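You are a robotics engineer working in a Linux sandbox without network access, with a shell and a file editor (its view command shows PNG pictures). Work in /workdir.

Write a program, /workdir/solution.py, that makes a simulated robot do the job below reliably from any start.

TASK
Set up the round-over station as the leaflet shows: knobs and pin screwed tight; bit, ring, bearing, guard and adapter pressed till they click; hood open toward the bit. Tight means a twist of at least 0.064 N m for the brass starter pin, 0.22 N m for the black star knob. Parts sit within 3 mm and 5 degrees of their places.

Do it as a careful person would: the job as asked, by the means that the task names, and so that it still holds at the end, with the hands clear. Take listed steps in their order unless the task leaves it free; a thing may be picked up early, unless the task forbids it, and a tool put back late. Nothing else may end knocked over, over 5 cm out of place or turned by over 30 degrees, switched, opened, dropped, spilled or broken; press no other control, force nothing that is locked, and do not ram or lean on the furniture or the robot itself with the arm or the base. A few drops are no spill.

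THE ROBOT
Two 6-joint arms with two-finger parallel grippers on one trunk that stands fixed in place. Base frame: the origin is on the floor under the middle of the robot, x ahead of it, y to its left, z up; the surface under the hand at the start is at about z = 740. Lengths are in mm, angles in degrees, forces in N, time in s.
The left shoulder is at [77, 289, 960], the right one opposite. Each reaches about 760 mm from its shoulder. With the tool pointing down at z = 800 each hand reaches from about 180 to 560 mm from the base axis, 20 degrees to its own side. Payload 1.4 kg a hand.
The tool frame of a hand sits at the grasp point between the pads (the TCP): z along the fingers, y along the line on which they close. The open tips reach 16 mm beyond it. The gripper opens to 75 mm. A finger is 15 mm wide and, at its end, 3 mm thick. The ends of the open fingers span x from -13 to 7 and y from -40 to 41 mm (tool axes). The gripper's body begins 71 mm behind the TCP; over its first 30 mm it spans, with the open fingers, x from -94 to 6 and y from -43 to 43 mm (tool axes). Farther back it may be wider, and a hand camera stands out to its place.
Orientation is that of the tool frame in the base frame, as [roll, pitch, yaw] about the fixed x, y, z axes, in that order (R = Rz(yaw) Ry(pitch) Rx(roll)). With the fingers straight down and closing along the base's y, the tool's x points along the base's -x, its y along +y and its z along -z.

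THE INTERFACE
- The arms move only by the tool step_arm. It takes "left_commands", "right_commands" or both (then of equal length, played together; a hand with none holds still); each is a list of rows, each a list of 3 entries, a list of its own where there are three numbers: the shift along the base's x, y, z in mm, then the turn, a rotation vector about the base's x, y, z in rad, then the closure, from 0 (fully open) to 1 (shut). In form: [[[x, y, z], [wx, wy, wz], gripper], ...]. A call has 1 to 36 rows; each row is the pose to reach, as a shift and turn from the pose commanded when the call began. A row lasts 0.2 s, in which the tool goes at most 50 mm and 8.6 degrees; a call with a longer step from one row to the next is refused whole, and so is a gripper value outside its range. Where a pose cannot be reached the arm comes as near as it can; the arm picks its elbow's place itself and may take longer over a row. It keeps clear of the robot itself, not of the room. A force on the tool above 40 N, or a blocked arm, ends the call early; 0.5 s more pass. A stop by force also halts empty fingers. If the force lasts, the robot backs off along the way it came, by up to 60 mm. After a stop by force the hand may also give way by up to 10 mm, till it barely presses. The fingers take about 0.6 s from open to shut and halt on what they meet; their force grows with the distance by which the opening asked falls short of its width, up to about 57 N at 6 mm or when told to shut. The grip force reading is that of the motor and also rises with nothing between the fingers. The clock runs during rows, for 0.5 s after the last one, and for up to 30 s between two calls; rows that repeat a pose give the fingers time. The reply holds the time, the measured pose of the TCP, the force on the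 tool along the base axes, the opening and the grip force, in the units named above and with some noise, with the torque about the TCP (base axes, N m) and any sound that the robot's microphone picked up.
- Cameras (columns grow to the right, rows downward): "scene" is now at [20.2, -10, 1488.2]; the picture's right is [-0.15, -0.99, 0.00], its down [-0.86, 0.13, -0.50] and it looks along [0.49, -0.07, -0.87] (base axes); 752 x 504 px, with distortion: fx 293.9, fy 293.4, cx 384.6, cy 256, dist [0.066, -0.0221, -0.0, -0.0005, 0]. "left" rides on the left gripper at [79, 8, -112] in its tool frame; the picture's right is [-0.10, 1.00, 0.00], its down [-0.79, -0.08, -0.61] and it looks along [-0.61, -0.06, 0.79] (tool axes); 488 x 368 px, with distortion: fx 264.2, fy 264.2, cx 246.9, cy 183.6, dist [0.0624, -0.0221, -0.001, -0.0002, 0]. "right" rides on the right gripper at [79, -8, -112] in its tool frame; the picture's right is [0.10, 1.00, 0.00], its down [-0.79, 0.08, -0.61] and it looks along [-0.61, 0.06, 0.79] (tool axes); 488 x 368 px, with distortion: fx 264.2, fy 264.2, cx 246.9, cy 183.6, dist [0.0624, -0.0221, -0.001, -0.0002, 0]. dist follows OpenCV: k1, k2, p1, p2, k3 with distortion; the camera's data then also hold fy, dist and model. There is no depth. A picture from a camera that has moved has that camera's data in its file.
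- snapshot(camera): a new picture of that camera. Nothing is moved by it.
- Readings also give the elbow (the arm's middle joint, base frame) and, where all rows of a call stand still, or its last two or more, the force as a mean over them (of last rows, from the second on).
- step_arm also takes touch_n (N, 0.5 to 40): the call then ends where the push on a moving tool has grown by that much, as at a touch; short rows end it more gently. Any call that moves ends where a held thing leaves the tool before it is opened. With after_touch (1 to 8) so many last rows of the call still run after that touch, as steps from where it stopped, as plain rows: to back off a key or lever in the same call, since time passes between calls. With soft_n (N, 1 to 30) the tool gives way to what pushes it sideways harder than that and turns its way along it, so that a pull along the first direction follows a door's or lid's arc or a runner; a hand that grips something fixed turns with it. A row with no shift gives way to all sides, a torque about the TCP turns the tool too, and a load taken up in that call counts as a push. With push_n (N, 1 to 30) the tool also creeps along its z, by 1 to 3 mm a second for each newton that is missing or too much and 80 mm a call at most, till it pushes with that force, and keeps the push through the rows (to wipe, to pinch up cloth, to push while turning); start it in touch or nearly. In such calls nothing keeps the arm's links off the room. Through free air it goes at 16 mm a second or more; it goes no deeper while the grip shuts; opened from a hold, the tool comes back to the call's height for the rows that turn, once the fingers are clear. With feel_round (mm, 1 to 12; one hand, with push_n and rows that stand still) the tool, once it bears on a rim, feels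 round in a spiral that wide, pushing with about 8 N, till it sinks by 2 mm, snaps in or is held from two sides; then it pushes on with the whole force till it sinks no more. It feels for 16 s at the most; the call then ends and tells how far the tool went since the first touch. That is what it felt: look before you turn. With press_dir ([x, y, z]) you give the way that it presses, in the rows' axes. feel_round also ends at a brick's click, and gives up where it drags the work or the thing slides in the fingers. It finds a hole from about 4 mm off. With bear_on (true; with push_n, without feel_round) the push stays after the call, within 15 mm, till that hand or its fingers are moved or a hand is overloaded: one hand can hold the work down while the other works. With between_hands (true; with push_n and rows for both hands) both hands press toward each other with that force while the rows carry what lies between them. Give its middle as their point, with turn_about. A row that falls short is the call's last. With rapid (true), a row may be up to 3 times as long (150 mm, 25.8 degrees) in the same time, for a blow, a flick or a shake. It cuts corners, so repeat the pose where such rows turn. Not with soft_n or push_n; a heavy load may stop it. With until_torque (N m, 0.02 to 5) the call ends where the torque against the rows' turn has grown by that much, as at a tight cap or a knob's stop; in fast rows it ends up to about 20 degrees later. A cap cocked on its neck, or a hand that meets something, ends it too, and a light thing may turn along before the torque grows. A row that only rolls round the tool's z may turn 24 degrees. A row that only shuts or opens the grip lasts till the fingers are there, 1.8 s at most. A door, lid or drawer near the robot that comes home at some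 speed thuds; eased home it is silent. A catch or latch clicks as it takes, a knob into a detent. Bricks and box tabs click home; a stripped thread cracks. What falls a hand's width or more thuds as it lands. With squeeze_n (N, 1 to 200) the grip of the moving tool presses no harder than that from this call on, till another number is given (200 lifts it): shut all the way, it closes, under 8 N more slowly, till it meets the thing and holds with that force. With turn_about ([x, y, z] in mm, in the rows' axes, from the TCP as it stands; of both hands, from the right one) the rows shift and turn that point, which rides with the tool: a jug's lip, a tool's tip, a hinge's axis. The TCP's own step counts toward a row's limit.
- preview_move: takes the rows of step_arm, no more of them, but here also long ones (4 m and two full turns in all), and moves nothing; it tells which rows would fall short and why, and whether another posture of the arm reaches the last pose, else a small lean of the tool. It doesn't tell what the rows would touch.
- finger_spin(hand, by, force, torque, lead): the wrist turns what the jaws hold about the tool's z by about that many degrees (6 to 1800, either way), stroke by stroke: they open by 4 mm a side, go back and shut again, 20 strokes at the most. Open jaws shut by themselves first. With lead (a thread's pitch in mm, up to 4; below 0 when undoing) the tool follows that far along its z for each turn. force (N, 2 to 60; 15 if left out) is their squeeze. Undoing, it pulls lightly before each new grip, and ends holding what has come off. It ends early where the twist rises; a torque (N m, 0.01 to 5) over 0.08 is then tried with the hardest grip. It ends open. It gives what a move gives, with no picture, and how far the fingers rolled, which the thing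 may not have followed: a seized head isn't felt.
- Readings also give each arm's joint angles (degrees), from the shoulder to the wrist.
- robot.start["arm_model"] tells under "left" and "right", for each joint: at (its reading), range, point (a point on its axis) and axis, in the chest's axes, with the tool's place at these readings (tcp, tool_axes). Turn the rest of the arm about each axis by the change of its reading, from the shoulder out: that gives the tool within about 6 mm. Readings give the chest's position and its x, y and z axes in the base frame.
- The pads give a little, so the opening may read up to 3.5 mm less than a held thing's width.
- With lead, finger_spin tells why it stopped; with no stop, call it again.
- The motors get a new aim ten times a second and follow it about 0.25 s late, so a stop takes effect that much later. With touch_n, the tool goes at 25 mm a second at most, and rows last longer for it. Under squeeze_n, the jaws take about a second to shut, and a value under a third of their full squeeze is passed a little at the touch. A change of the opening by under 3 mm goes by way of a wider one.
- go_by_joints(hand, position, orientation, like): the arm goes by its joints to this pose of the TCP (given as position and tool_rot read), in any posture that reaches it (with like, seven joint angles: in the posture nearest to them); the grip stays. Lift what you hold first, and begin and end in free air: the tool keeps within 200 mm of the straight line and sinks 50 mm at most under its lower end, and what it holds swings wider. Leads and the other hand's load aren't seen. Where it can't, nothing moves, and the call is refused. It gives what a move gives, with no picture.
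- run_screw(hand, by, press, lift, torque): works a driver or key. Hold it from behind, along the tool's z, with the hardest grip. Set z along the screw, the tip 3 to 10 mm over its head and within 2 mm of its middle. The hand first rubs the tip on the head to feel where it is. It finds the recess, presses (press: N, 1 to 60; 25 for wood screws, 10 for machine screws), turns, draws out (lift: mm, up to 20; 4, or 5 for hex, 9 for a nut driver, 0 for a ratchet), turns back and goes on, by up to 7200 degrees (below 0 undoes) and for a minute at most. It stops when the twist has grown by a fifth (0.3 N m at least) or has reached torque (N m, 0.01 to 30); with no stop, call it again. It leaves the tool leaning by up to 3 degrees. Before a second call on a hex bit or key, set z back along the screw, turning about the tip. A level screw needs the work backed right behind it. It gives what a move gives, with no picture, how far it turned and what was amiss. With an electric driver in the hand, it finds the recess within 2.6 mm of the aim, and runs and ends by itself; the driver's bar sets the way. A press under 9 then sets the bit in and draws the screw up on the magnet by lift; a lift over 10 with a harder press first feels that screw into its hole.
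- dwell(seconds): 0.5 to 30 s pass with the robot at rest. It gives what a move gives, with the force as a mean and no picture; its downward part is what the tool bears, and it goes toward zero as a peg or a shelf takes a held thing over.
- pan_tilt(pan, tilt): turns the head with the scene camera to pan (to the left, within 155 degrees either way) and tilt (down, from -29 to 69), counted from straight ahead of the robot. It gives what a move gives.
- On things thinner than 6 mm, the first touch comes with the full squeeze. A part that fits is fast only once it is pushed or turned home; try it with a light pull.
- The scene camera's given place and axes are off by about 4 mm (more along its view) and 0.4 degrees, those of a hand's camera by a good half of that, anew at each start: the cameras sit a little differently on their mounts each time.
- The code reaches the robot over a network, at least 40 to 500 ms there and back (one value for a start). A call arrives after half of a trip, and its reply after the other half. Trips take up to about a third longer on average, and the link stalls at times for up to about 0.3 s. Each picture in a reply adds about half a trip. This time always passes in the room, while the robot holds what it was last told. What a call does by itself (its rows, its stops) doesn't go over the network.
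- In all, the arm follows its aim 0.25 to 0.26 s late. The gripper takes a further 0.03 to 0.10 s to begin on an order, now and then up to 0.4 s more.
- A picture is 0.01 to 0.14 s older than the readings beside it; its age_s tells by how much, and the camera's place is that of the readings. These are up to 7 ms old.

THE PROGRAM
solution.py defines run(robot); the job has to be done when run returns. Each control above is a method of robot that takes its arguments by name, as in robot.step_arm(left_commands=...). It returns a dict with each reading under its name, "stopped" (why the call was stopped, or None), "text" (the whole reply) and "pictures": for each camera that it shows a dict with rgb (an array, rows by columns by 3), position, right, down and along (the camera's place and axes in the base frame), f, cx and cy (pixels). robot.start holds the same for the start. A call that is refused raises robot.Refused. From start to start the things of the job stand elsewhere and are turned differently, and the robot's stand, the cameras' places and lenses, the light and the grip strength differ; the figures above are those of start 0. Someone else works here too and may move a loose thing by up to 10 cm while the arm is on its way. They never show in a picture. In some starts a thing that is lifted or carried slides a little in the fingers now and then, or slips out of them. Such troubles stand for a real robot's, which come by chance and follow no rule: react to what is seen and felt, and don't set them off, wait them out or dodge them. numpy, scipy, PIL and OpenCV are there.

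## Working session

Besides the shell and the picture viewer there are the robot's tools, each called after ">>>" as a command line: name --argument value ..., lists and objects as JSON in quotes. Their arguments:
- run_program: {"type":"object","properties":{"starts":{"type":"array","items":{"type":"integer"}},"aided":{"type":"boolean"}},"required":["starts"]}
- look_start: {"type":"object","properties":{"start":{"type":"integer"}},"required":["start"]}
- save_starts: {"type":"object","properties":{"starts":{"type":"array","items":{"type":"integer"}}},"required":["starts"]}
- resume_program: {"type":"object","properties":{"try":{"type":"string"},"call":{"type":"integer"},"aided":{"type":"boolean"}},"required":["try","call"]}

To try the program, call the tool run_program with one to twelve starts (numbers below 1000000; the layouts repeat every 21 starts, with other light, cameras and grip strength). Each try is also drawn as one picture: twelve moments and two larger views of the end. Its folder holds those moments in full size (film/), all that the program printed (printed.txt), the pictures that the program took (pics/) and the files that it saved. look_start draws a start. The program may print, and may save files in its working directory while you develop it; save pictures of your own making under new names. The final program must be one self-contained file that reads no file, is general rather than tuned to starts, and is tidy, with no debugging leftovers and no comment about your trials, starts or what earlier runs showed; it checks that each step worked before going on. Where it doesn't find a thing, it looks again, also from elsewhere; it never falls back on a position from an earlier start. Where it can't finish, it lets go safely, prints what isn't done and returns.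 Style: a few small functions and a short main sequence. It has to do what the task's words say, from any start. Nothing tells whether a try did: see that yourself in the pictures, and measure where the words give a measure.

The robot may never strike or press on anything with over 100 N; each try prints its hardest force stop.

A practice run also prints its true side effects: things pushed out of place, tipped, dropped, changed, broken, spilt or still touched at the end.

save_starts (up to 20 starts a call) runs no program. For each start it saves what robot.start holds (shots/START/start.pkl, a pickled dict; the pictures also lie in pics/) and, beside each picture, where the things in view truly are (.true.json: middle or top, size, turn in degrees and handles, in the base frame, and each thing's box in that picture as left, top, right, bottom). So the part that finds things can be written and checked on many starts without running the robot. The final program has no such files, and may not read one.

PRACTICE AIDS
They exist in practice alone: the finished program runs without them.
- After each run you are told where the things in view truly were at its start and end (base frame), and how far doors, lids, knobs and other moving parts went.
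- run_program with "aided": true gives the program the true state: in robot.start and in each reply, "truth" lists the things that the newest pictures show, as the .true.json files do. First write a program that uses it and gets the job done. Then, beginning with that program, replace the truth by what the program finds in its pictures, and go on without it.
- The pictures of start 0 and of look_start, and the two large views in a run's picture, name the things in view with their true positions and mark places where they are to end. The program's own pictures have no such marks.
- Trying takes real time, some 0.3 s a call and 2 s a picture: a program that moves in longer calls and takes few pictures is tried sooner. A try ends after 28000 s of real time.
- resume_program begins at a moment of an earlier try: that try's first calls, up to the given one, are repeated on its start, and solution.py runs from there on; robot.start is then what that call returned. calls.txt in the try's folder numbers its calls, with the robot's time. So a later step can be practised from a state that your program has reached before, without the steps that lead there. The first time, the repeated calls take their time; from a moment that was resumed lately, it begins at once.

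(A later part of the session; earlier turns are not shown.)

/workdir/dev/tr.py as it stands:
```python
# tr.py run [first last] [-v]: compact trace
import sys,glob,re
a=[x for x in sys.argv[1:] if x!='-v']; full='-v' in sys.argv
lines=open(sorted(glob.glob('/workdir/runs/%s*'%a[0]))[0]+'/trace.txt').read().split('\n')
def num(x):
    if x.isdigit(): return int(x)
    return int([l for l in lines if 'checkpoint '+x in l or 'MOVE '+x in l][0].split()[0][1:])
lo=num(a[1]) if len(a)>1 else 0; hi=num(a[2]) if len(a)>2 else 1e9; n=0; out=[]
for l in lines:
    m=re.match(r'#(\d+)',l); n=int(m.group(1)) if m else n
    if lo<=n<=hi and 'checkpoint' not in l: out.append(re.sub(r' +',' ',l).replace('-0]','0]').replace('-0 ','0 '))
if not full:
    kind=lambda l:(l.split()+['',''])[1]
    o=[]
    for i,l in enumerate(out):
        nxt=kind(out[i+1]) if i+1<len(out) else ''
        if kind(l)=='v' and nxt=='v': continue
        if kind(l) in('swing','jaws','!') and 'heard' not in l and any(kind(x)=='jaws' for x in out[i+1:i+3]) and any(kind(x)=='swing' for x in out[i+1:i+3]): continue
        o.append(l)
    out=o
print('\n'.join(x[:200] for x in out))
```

>>> run_program --starts '[317,318,319,320,321,322,324,325,327,328,329,330]' --aided true

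```text
start 317: the program ran to its end; ended at 1794 s after 667 calls; force stops 0; side effects: none; picture: runs/031_start317/film.png
truly, at the start (base frame, mm): aluminium fence middle [508.0, -427.0, 769.0], turned -2.0 degrees; grey dust hood middle [359.0, -217.0, 767.0], turned -70.0 degrees; yellow featherboard middle [598.0, 214.0, 786.0], turned -108.0 degrees; yellow featherboard middle [572.0, 136.0, 786.0], turned -108.0 degrees; yellow round-over bit middle [421.0, 280.0, 769.0], turned -108.0 degrees; red insert ring middle [530.0, 236.0, 769.0], turned -108.0 degrees; guide bearing middle [390.0, 189.0, 767.0], turned -108.0 degrees; brass starter pin middle [405.0, 235.0, 769.0], turned -108.0 degrees; orange bit guard middle [506.0, 159.0, 777.0], turned -108.0 degrees; blue hose adapter middle [546.0, -312.0, 762.0], turned -77.0 degrees; black star knob middle [469.0, 256.0, 786.0], turned -108.0 degrees; black star knob middle [444.0, 180.0, 786.0], turned -108.0 degrees; cream slat middle [563.0, 423.0, 760.0], turned 0.0 degrees; red slat middle [563.0, 390.0, 760.0], turned 0.0 degrees; brown slat middle [563.0, 456.0, 760.0], turned 0.0 degrees; brown slat middle [563.0, 357.0, 760.0], turned 0.0 degrees
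truly, at the end (base frame, mm): aluminium fence middle [542.0, -80.0, 809.0], turned -90.0 degrees; grey dust hood middle [547.0, -80.0, 807.0], turned -90.0 degrees; yellow featherboard middle [504.0, 12.0, 830.0], turned -90.0 degrees; yellow featherboard middle [505.0, -172.0, 830.0], turned -89.0 degrees; yellow round-over bit middle [490.0, -80.0, 771.0], turned -126.0 degrees; red insert ring middle [490.0, -80.0, 776.0], turned -115.0 degrees; guide bearing middle [490.0, -80.0, 791.0], turned -126.0 degrees; brass starter pin middle [440.0, -145.0, 791.0], turned -153.0 degrees; orange bit guard middle [487.0, -80.0, 829.0], turned -90.0 degrees; blue hose adapter middle [547.0, -80.0, 839.0], turned -54.0 degrees; black star knob middle [558.0, 20.0, 814.0], turned -145.0 degrees; black star knob middle [558.0, -180.0, 814.0], turned -168.0 degrees; cream slat middle [563.0, 423.0, 760.0], turned 0.0 degrees; brown slat middle [563.0, 456.0, 760.0], turned 0.0 degrees; red slat middle [563.0, 390.0, 760.0], turned 0.0 degrees; red slat middle [563.0, 489.0, 760.0], turned 0.0 degrees
The station is set up.

start 318: the program ran to its end; ended at 1650 s after 635 calls; force stops 0; side effects: none; picture: runs/031_start318/film.png
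truly, at the start (base frame, mm): aluminium fence middle [543.0, -368.0, 769.0], turned 2.0 degrees; grey dust hood middle [363.0, -249.0, 767.0], turned -65.0 degrees; yellow featherboard middle [614.0, 259.0, 786.0], turned -110.0 degrees; yellow featherboard middle [585.0, 182.0, 786.0], turned -110.0 degrees; yellow round-over bit middle [438.0, 331.0, 769.0], turned -110.0 degrees; red insert ring middle [546.0, 283.0, 769.0], turned -110.0 degrees; guide bearing middle [405.0, 241.0, 767.0], turned -110.0 degrees; brass starter pin middle [422.0, 286.0, 769.0], turned -110.0 degrees; orange bit guard middle [520.0, 207.0, 777.0], turned -110.0 degrees; blue hose adapter middle [626.0, -182.0, 762.0], turned -63.0 degrees; black star knob middle [486.0, 305.0, 786.0], turned -110.0 degrees; black star knob middle [459.0, 230.0, 786.0], turned -110.0 degrees; red slat middle [513.0, 440.0, 760.0], turned 0.0 degrees; cream slat middle [513.0, 473.0, 760.0], turned 0.0 degrees; brown slat middle [513.0, 407.0, 760.0], turned 0.0 degrees; brown slat middle [513.0, 506.0, 760.0], turned 0.0 degrees
truly, at the end (base frame, mm): aluminium fence middle [493.0, -30.0, 809.0], turned -90.0 degrees; grey dust hood middle [497.0, -30.0, 807.0], turned -90.0 degrees; yellow featherboard middle [454.0, 62.0, 830.0], turned -90.0 degrees; yellow featherboard middle [455.0, -122.0, 830.0], turned -90.0 degrees; yellow round-over bit middle [440.0, -30.0, 771.0], turned -113.0 degrees; red insert ring middle [440.0, -30.0, 776.0], turned -138.0 degrees; guide bearing middle [440.0, -30.0, 791.0], turned -104.0 degrees; brass starter pin middle [390.0, -95.0, 791.0], turned -162.0 degrees; orange bit guard middle [437.0, -30.0, 829.0], turned -89.0 degrees; blue hose adapter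 middle [497.0, -30.0, 839.0], turned -53.0 degrees; black star knob middle [508.0, 70.0, 814.0], turned -132.0 degrees; black star knob middle [508.0, -130.0, 814.0], turned -179.0 degrees; red slat middle [513.0, 440.0, 760.0], turned 0.0 degrees; cream slat middle [513.0, 473.0, 760.0], turned 0.0 degrees; brown slat middle [513.0, 407.0, 760.0], turned 0.0 degrees; brown slat middle [513.0, 506.0, 760.0], turned 0.0 degrees
The station is set up.

start 319: the program ran to its end; ended at 1619 s after 639 calls; force stops 0; side effects: none; picture: runs/031_start319/film.png
truly, at the start (base frame, mm): aluminium fence middle [522.0, -370.0, 769.0], turned 0.0 degrees; grey dust hood middle [327.0, -206.0, 767.0], turned -77.0 degrees; yellow featherboard middle [626.0, 277.0, 786.0], turned -87.0 degrees; yellow featherboard middle [630.0, 195.0, 786.0], turned -87.0 degrees; yellow round-over bit middle [437.0, 276.0, 769.0], turned -87.0 degrees; red insert ring middle [555.0, 273.0, 769.0], turned -87.0 degrees; guide bearing middle [441.0, 180.0, 767.0], turned -87.0 degrees; brass starter pin middle [439.0, 228.0, 769.0], turned -87.0 degrees; orange bit guard middle [560.0, 193.0, 777.0], turned -87.0 degrees; blue hose adapter middle [527.0, -276.0, 762.0], turned -72.0 degrees; black star knob middle [491.0, 270.0, 786.0], turned -87.0 degrees; black star knob middle [495.0, 190.0, 786.0], turned -87.0 degrees; red slat middle [513.0, 440.0, 760.0], turned 0.0 degrees; brown slat middle [513.0, 407.0, 760.0], turned 0.0 degrees; cream slat middle [513.0, 473.0, 760.0], turned 0.0 degrees; brown slat middle [513.0, 506.0, 760.0], turned 0.0 degrees
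truly, at the end (base frame, mm): aluminium fence middle [493.0, -30.0, 809.0], turned -90.0 degrees; grey dust hood middle [497.0, -29.0, 807.0], turned -90.0 degrees; yellow featherboard middle [455.0, 63.0, 830.0], turned -91.0 degrees; yellow featherboard middle [454.0, -122.0, 830.0], turned -90.0 degrees; yellow round-over bit middle [440.0, -30.0, 771.0], turned -113.0 degrees; red insert ring middle [440.0, -30.0, 776.0], turned -114.0 degrees; guide bearing middle [440.0, -30.0, 791.0], turned -140.0 degrees; brass starter pin middle [390.0, -95.0, 791.0], turned -126.0 degrees; orange bit guard middle [437.0, -29.0, 829.0], turned -90.0 degrees; blue hose adapter middle [496.0, -30.0, 839.0], turned -37.0 degrees; black star knob middle [508.0, 70.0, 814.0], turned -131.0 degrees; black star knob middle [508.0, -130.0, 814.0], turned -130.0 degrees; red slat middle [513.0, 440.0, 760.0], turned 0.0 degrees; cream slat middle [513.0, 473.0, 760.0], turned 0.0 degrees; brown slat middle [513.0, 407.0, 760.0], turned 0.0 degrees; brown slat middle [513.0, 506.0, 760.0], turned 0.0 degrees
The station is set up.

start 320: the program ran to its end; ended at 2070 s after 848 calls; force stops 0; side effects: none; picture: runs/031_start320/film.png
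truly, at the start (base frame, mm): aluminium fence middle [394.0, -364.0, 769.0], turned -1.0 degrees; grey dust hood middle [343.0, -217.0, 767.0], turned -114.0 degrees; yellow featherboard middle [529.0, 282.0, 786.0], turned -81.0 degrees; yellow featherboard middle [542.0, 201.0, 786.0], turned -81.0 degrees; yellow round-over bit middle [341.0, 259.0, 769.0], turned -81.0 degrees; red insert ring middle [459.0, 270.0, 769.0], turned -81.0 degrees; guide bearing middle [356.0, 165.0, 767.0], turned -81.0 degrees; brass starter pin middle [348.0, 212.0, 769.0], turned -81.0 degrees; orange bit guard middle [472.0, 191.0, 777.0], turned -81.0 degrees; blue hose adapter middle [586.0, -214.0, 762.0], turned -120.0 degrees; black star knob middle [395.0, 260.0, 786.0], turned -81.0 degrees; black star knob middle [408.0, 181.0, 786.0], turned -81.0 degrees; red slat middle [513.0, 440.0, 760.0], turned 0.0 degrees; cream slat middle [513.0, 473.0, 760.0], turned 0.0 degrees; brown slat middle [513.0, 407.0, 760.0], turned 0.0 degrees; brown slat middle [513.0, 506.0, 760.0], turned 0.0 degrees
truly, at the end (base frame, mm): aluminium fence middle [492.0, -30.0, 809.0], turned -90.0 degrees; grey dust hood middle [497.0, -30.0, 807.0], turned -90.0 degrees; yellow featherboard middle [455.0, 63.0, 830.0], turned -90.0 degrees; yellow featherboard middle [454.0, -122.0, 830.0], turned -90.0 degrees; yellow round-over bit middle [440.0, -30.0, 771.0], turned -112.0 degrees; red insert ring middle [440.0, -30.0, 776.0], turned -114.0 degrees; guide bearing middle [440.0, -30.0, 791.0], turned -121.0 degrees; brass starter pin middle [390.0, -95.0, 791.0], turned -89.0 degrees; orange bit guard middle [436.0, -29.0, 829.0], turned -90.0 degrees; blue hose adapter middle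 [497.0, -30.0, 839.0], turned -146.0 degrees; black star knob middle [508.0, 70.0, 814.0], turned -107.0 degrees; black star knob middle [508.0, -130.0, 814.0], turned -144.0 degrees; red slat middle [513.0, 440.0, 760.0], turned 0.0 degrees; cream slat middle [513.0, 473.0, 760.0], turned 0.0 degrees; brown slat middle [513.0, 407.0, 760.0], turned 0.0 degrees; brown slat middle [513.0, 506.0, 760.0], turned 0.0 degrees
Trouble: the bearing does not sit fast in its place.
Trouble: the bearing has shifted too far in the fingers.
Trouble: the bearing has shifted too far in the fingers.
Trouble: the bearing is not where it should be.
The station is set up.

start 321: the program ran to its end; ended at 1627 s after 663 calls; force stops 0; side effects: none; picture: runs/031_start321/film.png
truly, at the start (base frame, mm): aluminium fence middle [490.0, -395.0, 769.0], turned -3.0 degrees; grey dust hood middle [372.0, -245.0, 767.0], turned -92.0 degrees; yellow featherboard middle [634.0, 223.0, 786.0], turned -96.0 degrees; yellow featherboard middle [626.0, 141.0, 786.0], turned -96.0 degrees; yellow round-over bit middle [447.0, 249.0, 769.0], turned -96.0 degrees; red insert ring middle [563.0, 229.0, 769.0], turned -96.0 degrees; guide bearing middle [437.0, 154.0, 767.0], turned -96.0 degrees; brass starter pin middle [442.0, 201.0, 769.0], turned -96.0 degrees; orange bit guard middle [556.0, 149.0, 777.0], turned -96.0 degrees; blue hose adapter middle [515.0, -254.0, 762.0], turned -69.0 degrees; black star knob middle [500.0, 236.0, 786.0], turned -96.0 degrees; black star knob middle [491.0, 156.0, 786.0], turned -96.0 degrees; cream slat middle [563.0, 423.0, 760.0], turned 0.0 degrees; brown slat middle [563.0, 456.0, 760.0], turned 0.0 degrees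; red slat middle [563.0, 390.0, 760.0], turned 0.0 degrees; red slat middle [563.0, 489.0, 760.0], turned 0.0 degrees
truly, at the end (base frame, mm): aluminium fence middle [542.0, -80.0, 809.0], turned -90.0 degrees; grey dust hood middle [546.0, -79.0, 807.0], turned -90.0 degrees; yellow featherboard middle [504.0, 12.0, 830.0], turned -90.0 degrees; yellow featherboard middle [504.0, -172.0, 830.0], turned -90.0 degrees; yellow round-over bit middle [490.0, -80.0, 771.0], turned -126.0 degrees; red insert ring middle [490.0, -80.0, 776.0], turned -114.0 degrees; guide bearing middle [490.0, -80.0, 791.0], turned -113.0 degrees; brass starter pin middle [440.0, -145.0, 791.0], turned -115.0 degrees; orange bit guard middle [486.0, -80.0, 829.0], turned -90.0 degrees; blue hose adapter middle [546.0, -79.0, 839.0], turned -141.0 degrees; black star knob middle [558.0, 20.0, 814.0], turned -138.0 degrees; black star knob middle [558.0, -180.0, 814.0], turned -156.0 degrees; brown slat middle [563.0, 456.0, 760.0], turned 0.0 degrees; cream slat middle [563.0, 423.0, 760.0], turned 0.0 degrees; red slat middle [563.0, 489.0, 760.0], turned 0.0 degrees; red slat middle [563.0, 390.0, 760.0], turned 0.0 degrees
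The station is set up.

start 322: the program ran to its end; ended at 1648 s after 648 calls; force stops 0; side effects: none; picture: runs/031_start322/film.png
truly, at the start (base frame, mm): aluminium fence middle [447.0, -455.0, 769.0], turned 2.0 degrees; grey dust hood middle [284.0, -233.0, 767.0], turned -82.0 degrees; yellow featherboard middle [573.0, 216.0, 786.0], turned -88.0 degrees; yellow featherboard middle [576.0, 134.0, 786.0], turned -88.0 degrees; yellow round-over bit middle [384.0, 216.0, 769.0], turned -88.0 degrees; red insert ring middle [502.0, 212.0, 769.0], turned -88.0 degrees; guide bearing middle [387.0, 120.0, 767.0], turned -88.0 degrees; brass starter pin middle [385.0, 168.0, 769.0], turned -88.0 degrees; orange bit guard middle [506.0, 132.0, 777.0], turned -88.0 degrees; blue hose adapter middle [581.0, -327.0, 762.0], turned -56.0 degrees; black star knob middle [438.0, 210.0, 786.0], turned -88.0 degrees; black star knob middle [441.0, 130.0, 786.0], turned -88.0 degrees; brown slat middle [513.0, 406.0, 760.0], turned 0.0 degrees; cream slat middle [513.0, 373.0, 760.0], turned 0.0 degrees; red slat middle [513.0, 439.0, 760.0], turned 0.0 degrees; red slat middle [513.0, 340.0, 760.0], turned 0.0 degrees
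truly, at the end (base frame, mm): aluminium fence middle [492.0, -130.0, 809.0], turned -90.0 degrees; grey dust hood middle [497.0, -130.0, 807.0], turned -90.0 degrees; yellow featherboard middle [455.0, -38.0, 830.0], turned -91.0 degrees; yellow featherboard middle [454.0, -222.0, 830.0], turned -90.0 degrees; yellow round-over bit middle [440.0, -130.0, 771.0], turned -126.0 degrees; red insert ring middle [440.0, -130.0, 776.0], turned -127.0 degrees; guide bearing middle [440.0, -130.0, 791.0], turned -113.0 degrees; brass starter pin middle [390.0, -195.0, 791.0], turned -161.0 degrees; orange bit guard middle [436.0, -130.0, 829.0], turned -90.0 degrees; blue hose adapter middle [497.0, -130.0, 839.0], turned -45.0 degrees; black star knob middle [508.0, -30.0, 814.0], turned -140.0 degrees; black star knob middle [508.0, -230.0, 814.0], turned -155.0 degrees; red slat middle [513.0, 439.0, 760.0], turned 0.0 degrees; brown slat middle [513.0, 406.0, 760.0], turned 0.0 degrees; cream slat middle [513.0, 472.0, 760.0], turned 0.0 degrees; cream slat middle [513.0, 373.0, 760.0], turned 0.0 degrees
The station is set up.

start 324: the program ran to its end; ended at 1674 s after 659 calls; force stops 0; side effects: none; picture: runs/031_start324/film.png
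truly, at the start (base frame, mm): aluminium fence middle [502.0, -358.0, 769.0], turned 2.0 degrees; grey dust hood middle [340.0, -217.0, 767.0], turned -111.0 degrees; yellow featherboard middle [526.0, 248.0, 786.0], turned -93.0 degrees; yellow featherboard middle [522.0, 166.0, 786.0], turned -93.0 degrees; yellow round-over bit middle [338.0, 267.0, 769.0], turned -93.0 degrees; red insert ring middle [455.0, 252.0, 769.0], turned -93.0 degrees; guide bearing middle [332.0, 171.0, 767.0], turned -93.0 degrees; brass starter pin middle [335.0, 219.0, 769.0], turned -93.0 degrees; orange bit guard middle [452.0, 172.0, 777.0], turned -93.0 degrees; blue hose adapter middle [520.0, -243.0, 762.0], turned -92.0 degrees; black star knob middle [391.0, 255.0, 786.0], turned -93.0 degrees; black star knob middle [386.0, 176.0, 786.0], turned -93.0 degrees; drilled bit holder middle [431.0, 213.0, 763.0], turned -93.0 degrees
truly, at the end (base frame, mm): aluminium fence middle [492.0, -30.0, 809.0], turned -90.0 degrees; grey dust hood middle [497.0, -30.0, 807.0], turned -90.0 degrees; yellow featherboard middle [454.0, 62.0, 830.0], turned -90.0 degrees; yellow featherboard middle [455.0, -122.0, 830.0], turned -90.0 degrees; yellow round-over bit middle [440.0, -30.0, 771.0], turned -17.0 degrees; red insert ring middle [440.0, -30.0, 776.0], turned -126.0 degrees; guide bearing middle [440.0, -30.0, 791.0], turned -88.0 degrees; brass starter pin middle [390.0, -95.0, 791.0], turned -90.0 degrees; orange bit guard middle [436.0, -30.0, 829.0], turned -90.0 degrees; blue hose adapter middle [497.0, -30.0, 839.0], turned -68.0 degrees; black star knob middle [508.0, 70.0, 814.0], turned -122.0 degrees; black star knob middle [508.0, -130.0, 814.0], turned -179.0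 degrees; red slat middle [513.0, 440.0, 760.0], turned 0.0 degrees; cream slat middle [513.0, 473.0, 760.0], turned 0.0 degrees; brown slat middle [513.0, 407.0, 760.0], turned 0.0 degrees; brown slat middle [513.0, 506.0, 760.0], turned 0.0 degrees
The station is set up.

start 325: the program ran to its end; ended at 1657 s after 679 calls; force stops 0; side effects: none; picture: runs/031_start325/film.png
truly, at the start (base frame, mm): aluminium fence middle [469.0, -353.0, 769.0], turned -4.0 degrees; grey dust hood middle [325.0, -217.0, 767.0], turned -82.0 degrees; yellow featherboard middle [585.0, 295.0, 786.0], turned -84.0 degrees; yellow featherboard middle [594.0, 213.0, 786.0], turned -84.0 degrees; yellow round-over bit middle [396.0, 283.0, 769.0], turned -84.0 degrees; red insert ring middle [514.0, 287.0, 769.0], turned -84.0 degrees; guide bearing middle [406.0, 187.0, 767.0], turned -84.0 degrees; brass starter pin middle [401.0, 235.0, 769.0], turned -84.0 degrees; orange bit guard middle [524.0, 207.0, 777.0], turned -84.0 degrees; blue hose adapter middle [542.0, -208.0, 762.0], turned -107.0 degrees; black star knob middle [451.0, 280.0, 786.0], turned -84.0 degrees; black star knob middle [459.0, 201.0, 786.0], turned -84.0 degrees; red slat middle [513.0, 440.0, 760.0], turned 0.0 degrees; cream slat middle [513.0, 473.0, 760.0], turned 0.0 degrees; brown slat middle [513.0, 407.0, 760.0], turned 0.0 degrees; brown slat middle [513.0, 506.0, 760.0], turned 0.0 degrees
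truly, at the end (base frame, mm): aluminium fence middle [493.0, -30.0, 809.0], turned -90.0 degrees; grey dust hood middle [497.0, -30.0, 807.0], turned -90.0 degrees; yellow featherboard middle [454.0, 62.0, 830.0], turned -90.0 degrees; yellow featherboard middle [455.0, -122.0, 830.0], turned -90.0 degrees; yellow round-over bit middle [440.0, -30.0, 771.0], turned -113.0 degrees; red insert ring middle [440.0, -30.0, 776.0], turned -126.0 degrees; guide bearing middle [440.0, -30.0, 791.0], turned -91.0 degrees; brass starter pin middle [390.0, -95.0, 791.0], turned -100.0 degrees; orange bit guard middle [437.0, -30.0, 829.0], turned -89.0 degrees; blue hose adapter middle [496.0, -30.0, 839.0], turned -156.0 degrees; black star knob middle [508.0, 70.0, 814.0], turned -119.0 degrees; black star knob middle [508.0, -130.0, 814.0], turned -143.0 degrees; red slat middle [513.0, 440.0, 760.0], turned 0.0 degrees; cream slat middle [513.0, 473.0, 760.0], turned 0.0 degrees; brown slat middle [513.0, 407.0, 760.0], turned 0.0 degrees; brown slat middle [513.0, 506.0, 760.0], turned 0.0 degrees
Trouble: the guard slipped out of the fingers.
The station is set up.

start 327: the program ran to its end; ended at 1763 s after 750 calls; force stops 0; side effects: none; picture: runs/031_start327/film.png
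truly, at the start (base frame, mm): aluminium fence middle [488.0, -303.0, 769.0], turned -5.0 degrees; grey dust hood middle [459.0, -186.0, 767.0], turned -88.0 degrees; yellow featherboard middle [614.0, 339.0, 786.0], turned -93.0 degrees; yellow featherboard middle [609.0, 257.0, 786.0], turned -93.0 degrees; yellow round-over bit middle [425.0, 356.0, 769.0], turned -93.0 degrees; red insert ring middle [542.0, 342.0, 769.0], turned -93.0 degrees; guide bearing middle [420.0, 260.0, 767.0], turned -93.0 degrees; brass starter pin middle [422.0, 308.0, 769.0], turned -93.0 degrees; orange bit guard middle [539.0, 262.0, 777.0], turned -93.0 degrees; blue hose adapter middle [531.0, -182.0, 762.0], turned -85.0 degrees; black star knob middle [478.0, 345.0, 786.0], turned -93.0 degrees; black star knob middle [474.0, 265.0, 786.0], turned -93.0 degrees; brown slat middle [563.0, 457.0, 760.0], turned 0.0 degrees; red slat middle [563.0, 490.0, 760.0], turned 0.0 degrees; cream slat middle [563.0, 523.0, 760.0], turned 0.0 degrees; brown slat middle [563.0, 556.0, 760.0], turned 0.0 degrees
truly, at the end (base frame, mm): aluminium fence middle [543.0, 19.0, 809.0], turned -90.0 degrees; grey dust hood middle [547.0, 20.0, 807.0], turned -90.0 degrees; yellow featherboard middle [505.0, 111.0, 830.0], turned -90.0 degrees; yellow featherboard middle [505.0, -73.0, 830.0], turned -90.0 degrees; yellow round-over bit middle [490.0, 20.0, 771.0], turned -114.0 degrees; red insert ring middle [490.0, 20.0, 776.0], turned -125.0 degrees; brass starter pin middle [440.0, -45.0, 791.0], turned -164.0 degrees; orange bit guard middle [487.0, 19.0, 829.0], turned -90.0 degrees; blue hose adapter middle [547.0, 20.0, 839.0], turned -75.0 degrees; black star knob middle [558.0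, 120.0, 814.0], turned -133.0 degrees; black star knob middle [558.0, -80.0, 814.0], turned 97.0 degrees; brown slat middle [563.0, 457.0, 760.0], turned 0.0 degrees; red slat middle [563.0, 490.0, 760.0], turned 0.0 degrees; drilled bit holder middle [518.0, 303.0, 763.0], turned -93.0 degrees; cream slat middle [563.0, 523.0, 760.0], turned 0.0 degrees; brown slat middle [563.0, 556.0, 760.0], turned 0.0 degrees
The station is set up.

start 328: the program ran to its end; ended at 1993 s after 859 calls; force stops 0; side effects: none; picture: runs/031_start328/film.png
truly, at the start (base frame, mm): aluminium fence middle [407.0, -376.0, 769.0], turned 0.0 degrees; grey dust hood middle [356.0, -246.0, 767.0], turned -117.0 degrees; yellow featherboard middle [573.0, 320.0, 786.0], turned -81.0 degrees; yellow featherboard middle [586.0, 239.0, 786.0], turned -81.0 degrees; yellow round-over bit middle [384.0, 297.0, 769.0], turned -81.0 degrees; red insert ring middle [502.0, 308.0, 769.0], turned -81.0 degrees; guide bearing middle [400.0, 202.0, 767.0], turned -81.0 degrees; brass starter pin middle [392.0, 250.0, 769.0], turned -81.0 degrees; orange bit guard middle [516.0, 229.0, 777.0], turned -81.0 degrees; blue hose adapter middle [509.0, -253.0, 762.0], turned -113.0 degrees; black star knob middle [439.0, 298.0, 786.0], turned -81.0 degrees; black star knob middle [452.0, 219.0, 786.0], turned -81.0 degrees; red slat middle [513.0, 440.0, 760.0], turned 0.0 degrees; brown slat middle [513.0, 407.0, 760.0], turned 0.0 degrees; cream slat middle [513.0, 473.0, 760.0], turned 0.0 degrees; brown slat middle [513.0, 506.0, 760.0], turned 0.0 degrees
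truly, at the end (base frame, mm): aluminium fence middle [493.0, -30.0, 809.0], turned -90.0 degrees; grey dust hood middle [497.0, -30.0, 807.0], turned -89.0 degrees; yellow featherboard middle [454.0, 62.0, 830.0], turned -90.0 degrees; yellow featherboard middle [455.0, -122.0, 830.0], turned -90.0 degrees; yellow round-over bit middle [440.0, -30.0, 771.0], turned -113.0 degrees; red insert ring middle [440.0, -30.0, 776.0], turned -114.0 degrees; guide bearing middle [440.0, -30.0, 791.0], turned -51.0 degrees; brass starter pin middle [390.0, -95.0, 791.0], turned -118.0 degrees; orange bit guard middle [437.0, -30.0, 829.0], turned -90.0 degrees; blue hose adapter middle [497.0, -30.0, 839.0], turned -88.0 degrees; black star knob middle [508.0, 70.0, 814.0], turned -119.0 degrees; black star knob middle [508.0, -130.0, 814.0], turned -142.0 degrees; red slat middle [513.0, 440.0, 760.0], turned 0.0 degrees; cream slat middle [513.0, 473.0, 760.0], turned 0.0 degrees; brown slat middle [513.0, 407.0, 760.0], turned 0.0 degrees; brown slat middle [513.0, 506.0, 760.0], turned 0.0 degrees
Trouble: the fence does not go in.
The station is set up.

start 329: the program ran to its end; ended at 1654 s after 679 calls; force stops 0; side effects: none; picture: runs/031_start329/film.png
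truly, at the start (base frame, mm): aluminium fence middle [491.0, -344.0, 769.0], turned -2.0 degrees; grey dust hood middle [392.0, -221.0, 767.0], turned -122.0 degrees; yellow featherboard middle [628.0, 291.0, 786.0], turned -90.0 degrees; yellow featherboard middle [628.0, 209.0, 786.0], turned -90.0 degrees; yellow round-over bit middle [438.0, 298.0, 769.0], turned -90.0 degrees; red insert ring middle [556.0, 290.0, 769.0], turned -90.0 degrees; guide bearing middle [438.0, 202.0, 767.0], turned -90.0 degrees; brass starter pin middle [438.0, 250.0, 769.0], turned -90.0 degrees; orange bit guard middle [558.0, 210.0, 777.0], turned -90.0 degrees; blue hose adapter middle [502.0, -243.0, 762.0], turned -80.0 degrees; black star knob middle [492.0, 290.0, 786.0], turned -90.0 degrees; black star knob middle [492.0, 210.0, 786.0], turned -90.0 degrees; red slat middle [513.0, 440.0, 760.0], turned 0.0 degrees; brown slat middle [513.0, 407.0, 760.0], turned 0.0 degrees; cream slat middle [513.0, 473.0, 760.0], turned 0.0 degrees; brown slat middle [513.0, 506.0, 760.0], turned 0.0 degrees
truly, at the end (base frame, mm): aluminium fence middle [492.0, -30.0, 809.0], turned -90.0 degrees; grey dust hood middle [496.0, -30.0, 807.0], turned -90.0 degrees; yellow featherboard middle [454.0, 62.0, 830.0], turned -90.0 degrees; yellow featherboard middle [454.0, -122.0, 830.0], turned -91.0 degrees; yellow round-over bit middle [440.0, -30.0, 771.0], turned -126.0 degrees; red insert ring middle [440.0, -30.0, 776.0], turned -126.0 degrees; guide bearing middle [440.0, -30.0, 791.0], turned -104.0 degrees; brass starter pin middle [390.0, -95.0, 791.0], turned -111.0 degrees; orange bit guard middle [436.0, -30.0, 829.0], turned -89.0 degrees; blue hose adapter middle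 [496.0, -30.0, 839.0], turned -55.0 degrees; black star knob middle [508.0, 70.0, 814.0], turned -120.0 degrees; black star knob middle [508.0, -130.0, 814.0], turned -133.0 degrees; red slat middle [513.0, 440.0, 760.0], turned 0.0 degrees; cream slat middle [513.0, 473.0, 760.0], turned 0.0 degrees; brown slat middle [513.0, 407.0, 760.0], turned 0.0 degrees; brown slat middle [513.0, 506.0, 760.0], turned 0.0 degrees
The station is set up.

start 330: the program ran to its end; ended at 1702 s after 683 calls; force stops 0; side effects: none; picture: runs/031_start330/film.png
truly, at the start (base frame, mm): aluminium fence middle [526.0, -481.0, 769.0], turned 1.0 degrees; grey dust hood middle [312.0, -231.0, 767.0], turned -93.0 degrees; yellow featherboard middle [596.0, 186.0, 786.0], turned -85.0 degrees; yellow featherboard middle [603.0, 104.0, 786.0], turned -85.0 degrees; yellow round-over bit middle [407.0, 177.0, 769.0], turned -85.0 degrees; red insert ring middle [525.0, 179.0, 769.0], turned -85.0 degrees; guide bearing middle [414.0, 81.0, 767.0], turned -85.0 degrees; brass starter pin middle [411.0, 129.0, 769.0], turned -85.0 degrees; orange bit guard middle [533.0, 99.0, 777.0], turned -85.0 degrees; blue hose adapter middle [562.0, -346.0, 762.0], turned -58.0 degrees; black star knob middle [461.0, 174.0, 786.0], turned -85.0 degrees; black star knob middle [468.0, 94.0, 786.0], turned -85.0 degrees; brown slat middle [513.0, 406.0, 760.0], turned 0.0 degrees; cream slat middle [513.0, 373.0, 760.0], turned 0.0 degrees; red slat middle [513.0, 439.0, 760.0], turned 0.0 degrees; red slat middle [513.0, 340.0, 760.0], turned 0.0 degrees
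truly, at the end (base frame, mm): aluminium fence middle [492.0, -130.0, 809.0], turned -90.0 degrees; grey dust hood middle [496.0, -130.0, 807.0], turned -90.0 degrees; yellow featherboard middle [454.0, -39.0, 830.0], turned -90.0 degrees; yellow featherboard middle [454.0, -222.0, 830.0], turned -90.0 degrees; yellow round-over bit middle [440.0, -130.0, 771.0], turned -114.0 degrees; red insert ring middle [440.0, -130.0, 776.0], turned -125.0 degrees; guide bearing middle [440.0, -130.0, 791.0], turned -91.0 degrees; brass starter pin middle [390.0, -195.0, 791.0], turned -133.0 degrees; orange bit guard middle [436.0, -131.0, 829.0], turned -89.0 degrees; blue hose adapter middle [496.0, -130.0, 839.0], turned -34.0 degrees; black star knob middle [508.0, -30.0, 814.0], turned -131.0 degrees; black star knob middle [508.0, -230.0, 814.0], turned -156.0 degrees; red slat middle [513.0, 439.0, 760.0], turned 0.0 degrees; cream slat middle [513.0, 472.0, 760.0], turned 0.0 degrees; brown slat middle [513.0, 406.0, 760.0], turned 0.0 degrees; cream slat middle [513.0, 373.0, 760.0], turned 0.0 degrees
The station is set up.
```

```bash
cd /workdir/dev; cat snap.py | head -30; for d in ../runs/031_*; do echo $d snaps $(grep -c "heard.*snap" $d/trace.txt) pops $(grep -c "heard.*pop" $d/trace.txt) other: $(grep "heard" $d/trace.txt | grep -v "snap\|pop" | tr '\n' ' '); done; python3 tr.py 031_start320 bearing | cut -c1-170 | head -150
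```

```text
import glob,re,sys,collections
R=collections.defaultdict(list)
for d in sorted(glob.glob('/workdir/runs/%s*'%sys.argv[1])):
    try: L=open(d+'/trace.txt').read().split('\n')
    except: continue
    name=None; last=''; pushes=[]
    for i,l in enumerate(L):
        w=l.split()
        if len(w)<2: continue
        if w[1]=='MOVE': name=w[2]; pushes=[]; stage='grasp'
        if w[1] in('insert','press','let_go','leave'): stage=w[1]
        if w[1]=='push': pushes.append(w[2])
        if 'heard' in l and name:
            nxt=L[i+1].split()
            tag=('p'+nxt[2]) if nxt[1]=='push' else stage+('v' if nxt[1]=='v' else '')
            for s in ('snap','pop'):
                if s in l: R[name].append(('' if s=='snap' else 'POP')+tag)
        if 'does not sit fast' in l: R[name].append('FAIL'+d[-3:])
for k,v in R.items(): print(k,dict(collections.Counter(v)))
../runs/031_start317 snaps 5 pops 0 other:
../runs/031_start318 snaps 5 pops 0 other:
../runs/031_start319 snaps 5 pops 0 other:
../runs/031_start320 snaps 5 pops 0 other:
../runs/031_start321 snaps 5 pops 0 other:
../runs/031_start322 snaps 5 pops 0 other:
../runs/031_start324 snaps 5 pops 0 other:
../runs/031_start325 snaps 5 pops 0 other:
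../runs/031_start327 snaps 5 pops 0 other:
../runs/031_start328 snaps 5 pops 0 other:
../runs/031_start329 snaps 5 pops 0 other:
../runs/031_start330 snaps 5 pops 0 other:
#89 look plate 0.87 ring 0.86 (435.0 -37.0 774.9 y-24.9 t0.6) <440 -30 776 y-24 t0> <356 165 767 y9 t0>
#89 MOVE bearing left (351.8 159.2 781.5 y19.7 t15.0) > bit True (433.0 -35.3 805.0 y-36.8 t14.8)
#91 look plate 0.93 holder 0.89 bearing 0.79 (355.9 160.1 762.8 y7.9 t0.1) <356 165 767 y9 t0>
#93 v [1.5 -1.0 23.2|-0.4 -0.3 0.3] [0 0 0]
#94 look plate 0.93 holder 0.87 bearing 0.79 (355.8 159.9 762.8 y7.9 t0.1) <356 165 767 y9 t0>
#96 v [0.4 -0.5 -0.5|0.0 0.0 0.2] [0 0 1]
#97 jaws 17.3 [0 0 1]
#99 look plate 0.94 bearing 0.94 (357.0 160.8 800.7 y7.9 t0.4) <356 166 805 y8 t0>
#99 insert
#101 look plate 0.85 bearing 0.85 (441.1 -39.8 828.8 y-47.9 t2.9) <441 -29 836 y-48 t0>
#103 v [-2.7 2.2 19.0|0.6 0.7 -0.4] [-1 0 0]
#104 look plate 0.84 bearing 0.82 (432.2 -36.7 805.9 y-49.4 t1.9) <432 -27 814 y-50 t4>
#108 v [-1.1 0.1 6.1|0.2 0.2 -0.3] [1 -1 8]
#109 look plate 0.79 bearing 0.79 (435.1 -36.7 792.8 y-49.2 t1.4) <435 -26 801 y-49 t2>
#113 v [0.0 0.4 18.4|0.1 0.1 -0.3] [0 0 0]
#114 look plate 0.79 bearing 0.77 (435.5 -37.0 804.5 y-49.1 t0.4) <436 -27 812 y-50 t2>
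#120 v [0.7 -0.3 5.0|-0.3 -0.1 -0.1] [1 0 10]
#121 look plate 0.82 bearing 0.81 (437.8 -37.7 792.9 y-49.0 t0.1) <438 -27 800 y-49 t2>
#125 v [0.5 -0.8 18.3|-0.2 -0.2 -0.2] [1 -1 0]
#126 look plate 0.76 bearing 0.82 (436.6 -37.0 804.2 y-49.0 t0.0) <437 -27 811 y-49 t2>
#131 v [-0.1 -0.8 5.6|-0.2 -0.3 -0.3] [0 0 7]
#132 look plate 0.74 bearing 0.80 (437.2 -37.4 792.9 y-49.0 t0.1) <438 -27 801 y-49 t2>
#135 look plate 0.64 bearing 0.79 (436.2 -35.8 802.4 y-48.9 t0.3) <436 -26 809 y-50 t2>
#145 v [-2.0 1.4 5.6|0.3 0.3 0.0] [0 1 8]
#146 look plate 0.78 bearing 0.77 (434.8 -35.1 793.1 y-48.8 t0.9) <435 -26 801 y-49 t2>
#149 look plate 0.75 bearing 0.78 (435.5 -35.4 805.1 y-48.8 t0.6) <436 -26 812 y-49 t2>
#157 v [-2.3 1.7 5.7|0.3 0.3 -0.0] [1 -1 9]
#158 look plate 0.79 bearing 0.78 (434.5 -34.7 793.1 y-48.8 t0.8) <435 -25 801 y-50 t2>
#161 look plate 0.65 bearing 0.75 (435.5 -34.6 805.6 y-48.7 t0.7) <436 -26 812 y-50 t2>
#170 v [-2.0 1.6 6.0|0.3 0.3 0.0] [1 0 8]
#171 look plate 0.76 bearing 0.80 (435.0 -34.8 793.3 y-48.8 t0.9) <435 -26 801 y-50 t2>
#175 v [0.5 -0.6 19.3|-0.2 -0.4 0.2] [0 0 1]
#176 look plate 0.83 bearing 0.80 (437.0 -36.6 805.7 y-48.7 t0.4) <437 -28 813 y-50 t2>
#185 v [-2.8 2.5 5.9|0.6 0.6 0.1] [1 0 9]
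#186 look plate 0.83 bearing 0.82 (433.7 -33.6 793.1 y-48.8 t1.5) <434 -25 801 y-50 t3>
#189 look plate 0.83 bearing 0.78 (435.7 -35.3 801.5 y-48.7 t0.7) <436 -27 809 y-50 t2>
#195 v [1.1 -0.2 4.7|-0.4 -0.3 0.2] [1 -1 8]
#196 look plate 0.81 bearing 0.81 (437.6 -36.9 793.1 y-48.8 t0.5) <438 -28 801 y-50 t2>
#199 look plate 0.69 bearing 0.81 (438.1 -38.1 804.5 y-48.8 t0.9) <439 -29 811 y-50 t2>
#210 v [-1.0 -0.3 5.2|-0.2 -0.1 -0.4] [1 0 11]
#211 look plate 0.81 bearing 0.81 (435.7 -36.2 792.8 y-49.2 t0.4) <436 -27 801 y-51 t3>
#211 press
#212 push 8 (432.1 -32.2 812.8 y-36.5 t14.0) [-1 1 8] <0.04 0.00 0.04>
#213 push 12 (432.5 -32.7 812.7 y-36.5 t14.1) [-1 1 12] <-0.01 -0.02 0.02>
#214 push 15 (432.9 -32.5 811.7 y-36.5 t14.3) [-2 2 15] <0.00 -0.03 0.00>
#214 let_go
#215 jaws 27.5 [0 0 1]
#215 leave
#217 look plate 0.84 bearing 0.66 (436.7 -31.9 785.1 y-49.2 t4.3) <438 -24 797 y-46 t58>
#217 PRINT Trouble: the bearing does not sit fast in its place.
#217 withdraw
#218 jaws 35.3 [1 -1 0]
#219 MOVE bearing right (436.8 -33.6 803.5 y94.8 t5.7) > bit True (433.4 -36.2 805.0 y11.0 t9.7)
#224 look plate 0.77 bearing 0.54 (434.8 -29.6 789.9 y-49.1 t3.6) <438 -24 797 y-46 t58>
#226 v [-0.1 -0.3 23.2|-0.2 -0.0 -0.1] [0 0 0]
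#227 look plate 0.73 bearing 0.56 (434.8 -29.6 789.9 y-49.1 t3.5) <438 -24 797 y-46 t58>
#232 v [-0.2 0.1 -0.7|-0.1 -0.1 0.2] [0 0 0]
#233 jaws 19.0 [0 1 0]
#235 look plate 0.75 bearing 0.63 (435.8 -28.8 826.2 y-49.0 t3.4) <440 -23 833 y-55 t60>
#235 insert
#237 look plate 0.78 bearing 0.61 (435.9 -34.7 827.5 y-131.6 t1.9) <441 -30 832 y-137 t60>
#239 v [-0.6 -1.0 18.6|-0.1 0.4 0.5] [-1 -1 0]
#240 look plate 0.83 bearing 0.80 (437.6 -38.4 812.7 y-127.0 t39.2) <444 -32 810 y-138 t59>
#245 v [2.1 1.5 15.5|0.4 -0.9 -0.0] [-1 0 5]
#246 look plate 0.81 bearing 0.77 (440.5 -34.8 795.9 y-132.1 t20.4) <449 -28 799 y-138 t23>
#248 PRINT Trouble: the bearing has shifted too far in the fingers.
#248 withdraw
#248 insert
#251 look plate 0.77 bearing 0.87 (438.6 -28.5 831.4 y-49.8 t4.9) <444 -21 836 y-57 t6>
#251 put_down
#270 v [-0.3 -1.5 -2.0|-0.0 -0.1 -0.1] [-1 -1 14]
#271 ! stopped stopped in row 3 (right hand): the force on the tool changed by as muc
#272 jaws 34.8 [0 0 2]
#273 locate
#275 look plate 0.95 holder 0.85
#275 search bearing True (271.6 -81.1 741.0 y-13.2 t8.3) <279 -80 744 y-53 t0> 27/0.96/0.60/271,-81,y-13,t8 23/0.93/0.61/272,-80,y127,t8 23/0.90/0.58/269,-79,y65,t22
#277 look plate 0.95 holder nan
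#277 search bearing True (272.1 -80.6 740.9 y-103.2 t7.6) <279 -80 744 y-53 t0> 26/0.95/0.55/272,-80,y-103,t7 26/0.94/0.54/273,-81,y166,t7 25/0.93/0.53/271,-81,y-63,t11
#277 MOVE bearing left (272.2 -78.8 759.7 y-78.6 t7.7) > bit True (432.8 -30.7 805.4 y-61.0 t14.8)
#281 look plate 1.00 bearing 0.87 (271.8 -81.0 741.1 y-102.8 t6.7) <279 -80 744 y-53 t0>
#284 v [-0.3 -0.1 20.7|-0.1 -0.1 -0.0] [-1 2 1]
#285 look plate 0.95 bearing 0.78 (272.0 -81.3 741.1 y-102.6 t6.0) <279 -80 744 y-53 t0>
#287 v [-0.7 -0.5 0.4|0.0 0.0 -0.2] [0 1 0]
#288 jaws 17.6 [0 0 2]
#290 look plate 0.99 bearing 0.82 (271.4 -84.5 773.4 y-102.2 t4.6) <277 -81 777 y-54 t1>
#290 insert
#291 ! left hand ou row 17 (row 17: joint 4 at its end (1 is at the shoulder); short by 6.0 mm and 0.0 degrees)
#292 look plate 0.74 bearing 0.90 (428.5 -34.4 832.6 y-84.5 t1.5) <433 -29 839 y-36 t3>
#292 PRINT Trouble: the bearing has shifted too far in the fingers.
#292 withdraw
#292 put_down
#316 v [-0.4 1.4 -1.9|0.3 0.2 0.2] [0 0 9]
#317 ! stopped stopped in row 3 (left hand): the force on the tool changed by as much
#318 jaws 34.5 [-1 2 1]
#319 locate
#323 look plate 0.94 holder 0.79
#323 search bearing True (271.2 -76.1 742.6 y-97.7 t26.9) <278 -79 744 y-54 t0> 28/0.96/0.58/271,-76,y-97,t26 25/0.94/0.57/270,-76,y3,t24 25/0.92/0.58/272,-81,y-26,t23
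#325 look plate 0.91 holder nan
#325 search bearing True (271.9 -79.5 740.3 y31.6 t1.6) <278 -79 744 y-54 t0> 35/1.00/0.61/271,-79,y31,t1 30/0.95/0.60/272,-79,y0,t0 30/0.93/0.62/272,-81,y82,t26
#325 MOVE bearing right (272.5 -82.0 758.6 y103.7 t8.4) > bit True (432.7 -36.4 805.1 y47.0 t9.9)
#328 look plate 0.86 bearing 0.90 (272.0 -79.7 739.5 y31.9 t2.5) <278 -79 744 y-54 t0>
#329 v [0.2 -1.3 23.0|0.2 0.0 -0.3] [0 0 1]
#330 look plate 0.89 bearing 0.00 (271.8 -79.9 739.6 y31.9 t2.4) <324 -4 744 y-53 t0>
#330 PRINT Trouble: the bearing is not where it should be.
#330 withdraw
#331 jaws 41.9 [0 0 1]
#332 locate
#334 look plate 0.96 holder 0.86
#334 search bearing True (318.7 -5.3 739.8 y0.0 t0.0) <324 -4 744 y-53 t0> 21/0.98/0.54/318,-5,y0,t0 8/0.78/0.46/318,-8,y-40,t91 5/0.69/0.44/311,-13,y105,t88
#336 look plate 0.93 holder 0.85
#336 search bearing True (318.2 -5.7 739.8 y-179.8 t0.0) <324 -4 744 y-53 t0> 31/0.96/0.59/318,-5,y0,t0 31/0.98/0.59/318,-5,y-179,t0 30/0.98/0.59/318,-5,y89,t0
#336 MOVE bearing right (316.1 -8.0 758.0 y48.2 t10.0) > bit True (432.4 -38.2 805.1 y70.8 t10.0)
#338 look plate 0.90 bearing 0.87 (318.1 -5.7 739.8 y-179.7 t0.0) <324 -4 744 y-53 t0>
#340 v [-0.2 -0.7 20.9|-0.0 -0.0 0.1] [0 -1 1]
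#341 look plate 0.89 bearing 0.90 (317.9 -5.8 739.8 y-179.6 t0.0) <324 -4 744 y-53 t0>
#343 v [1.3 -0.2 0.3|0.1 -0.2 0.0] [0 0 1]
#344 jaws 17.5 [-1 -1 0]
#346 look plate 0.91 bearing 0.79 (316.3 -5.9 776.5 y-179.5 t0.6) <323 -4 780 y-53 t0>
#346 insert
#348 look plate 0.81 bearing 0.77 (434.2 -34.9 826.5 y-157.9 t0.1) <442 -31 831 y-31 t1>
#349 v [-1.2 -1.9 18.5|-0.2 -0.0 -0.3] [-1 0 1]
#350 look plate 0.81 bearing 0.85 (431.4 -37.0 805.7 y-157.3 t0.6) <440 -33 810 y-31 t1>
#355 v [-0.9 1.3 3.7|0.6 0.2 -0.0] [-1 -1 0]
#356 look plate 0.76 bearing 0.86 (431.9 -34.2 790.8 y-157.1 t0.9) <440 -30 795 y-31 t0>
#356 press
#357 ! heard snap
#357 push 8 (431.7 -36.8 803.5 y71.0 t9.7) [-1 0 8] <0.01 0.11 -0.01>
#357 let_go
#358 jaws 27.3 [-2 -1 0]
#358 leave
#360 look plate 0.79 bearing 0.95 (432.5 -34.9 787.4 y-157.1 t0.9) <440 -30 791 y-31 t0>
#360 MOVE pin left (343.9 211.1 787.9 y-40.5 t14.9) > plate True (377.9 -95.8 810.0 y-49.4 t14.9)
#364 look plate 0.94 holder 0.83 pin 0.72 (347.2 208.0 757.8 y7.5 t0.1) <348 212 769 y9 t0>
#365 v [-0.2 0.4 22.4|0.2 0.1 -0.2] [0 0 0]
#366 look plate 0.96 holder 0.80 pin 0.69 (347.1 208.0 757.8 y7.5 t0.1) <348 212 769 y9 t0>
#368 v [-0.1 -0.7 -0.2|-0.1 0.1 -0.2] [0 0 1]
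#369 jaws 12.5 [-1 0 2]
#371 look plate 0.96 pin 0.80 (347.7 207.3 794.2 y7.5 t0.7) <349 211 805 y9 t0>
#371 insert
#373 look plate 0.87 pin 0.87 (380.5 -100.5 819.6 y-2.2 t0.2) <389 -96 830 y-1 t1>
#374 v [-1.0 -0.2 18.4|-0.0 0.1 -0.4] [0 0 0]
#375 look plate 0.86 pin 0.93 (379.8 -99.4 798.2 y-1.7 t0.3) <388 -95 809 y0 t1>
#379 v [1.3 -0.4 6.6|-0.1 -0.3 0.2] [1 -2 7]
#380 look plate 0.87 pin 0.80 (381.4 -99.5 786.2 y-1.1 t1.6) <390 -95 797 y1 t0>
#382 swing 0.12 (384.1 -94.8 814.7 y-113.5 t17.6) [-1 2 3] <0.14 0.18 0.01>
#383 thread True [-2 2 -8] 816.4
#383 screw
#444 swing 0.07 (385.2 -96.4 808.8 y-132.6 t17.7) [-2 2 2] <0.12 0.12 0.04>
#447 jaws 12.5 [-2 3 0]
#448 swing 0.07 (385.1 -96.9 809.2 y-132.0 t17.8) [-3 3 -2] <-0.04 -0.03 0.03>
```

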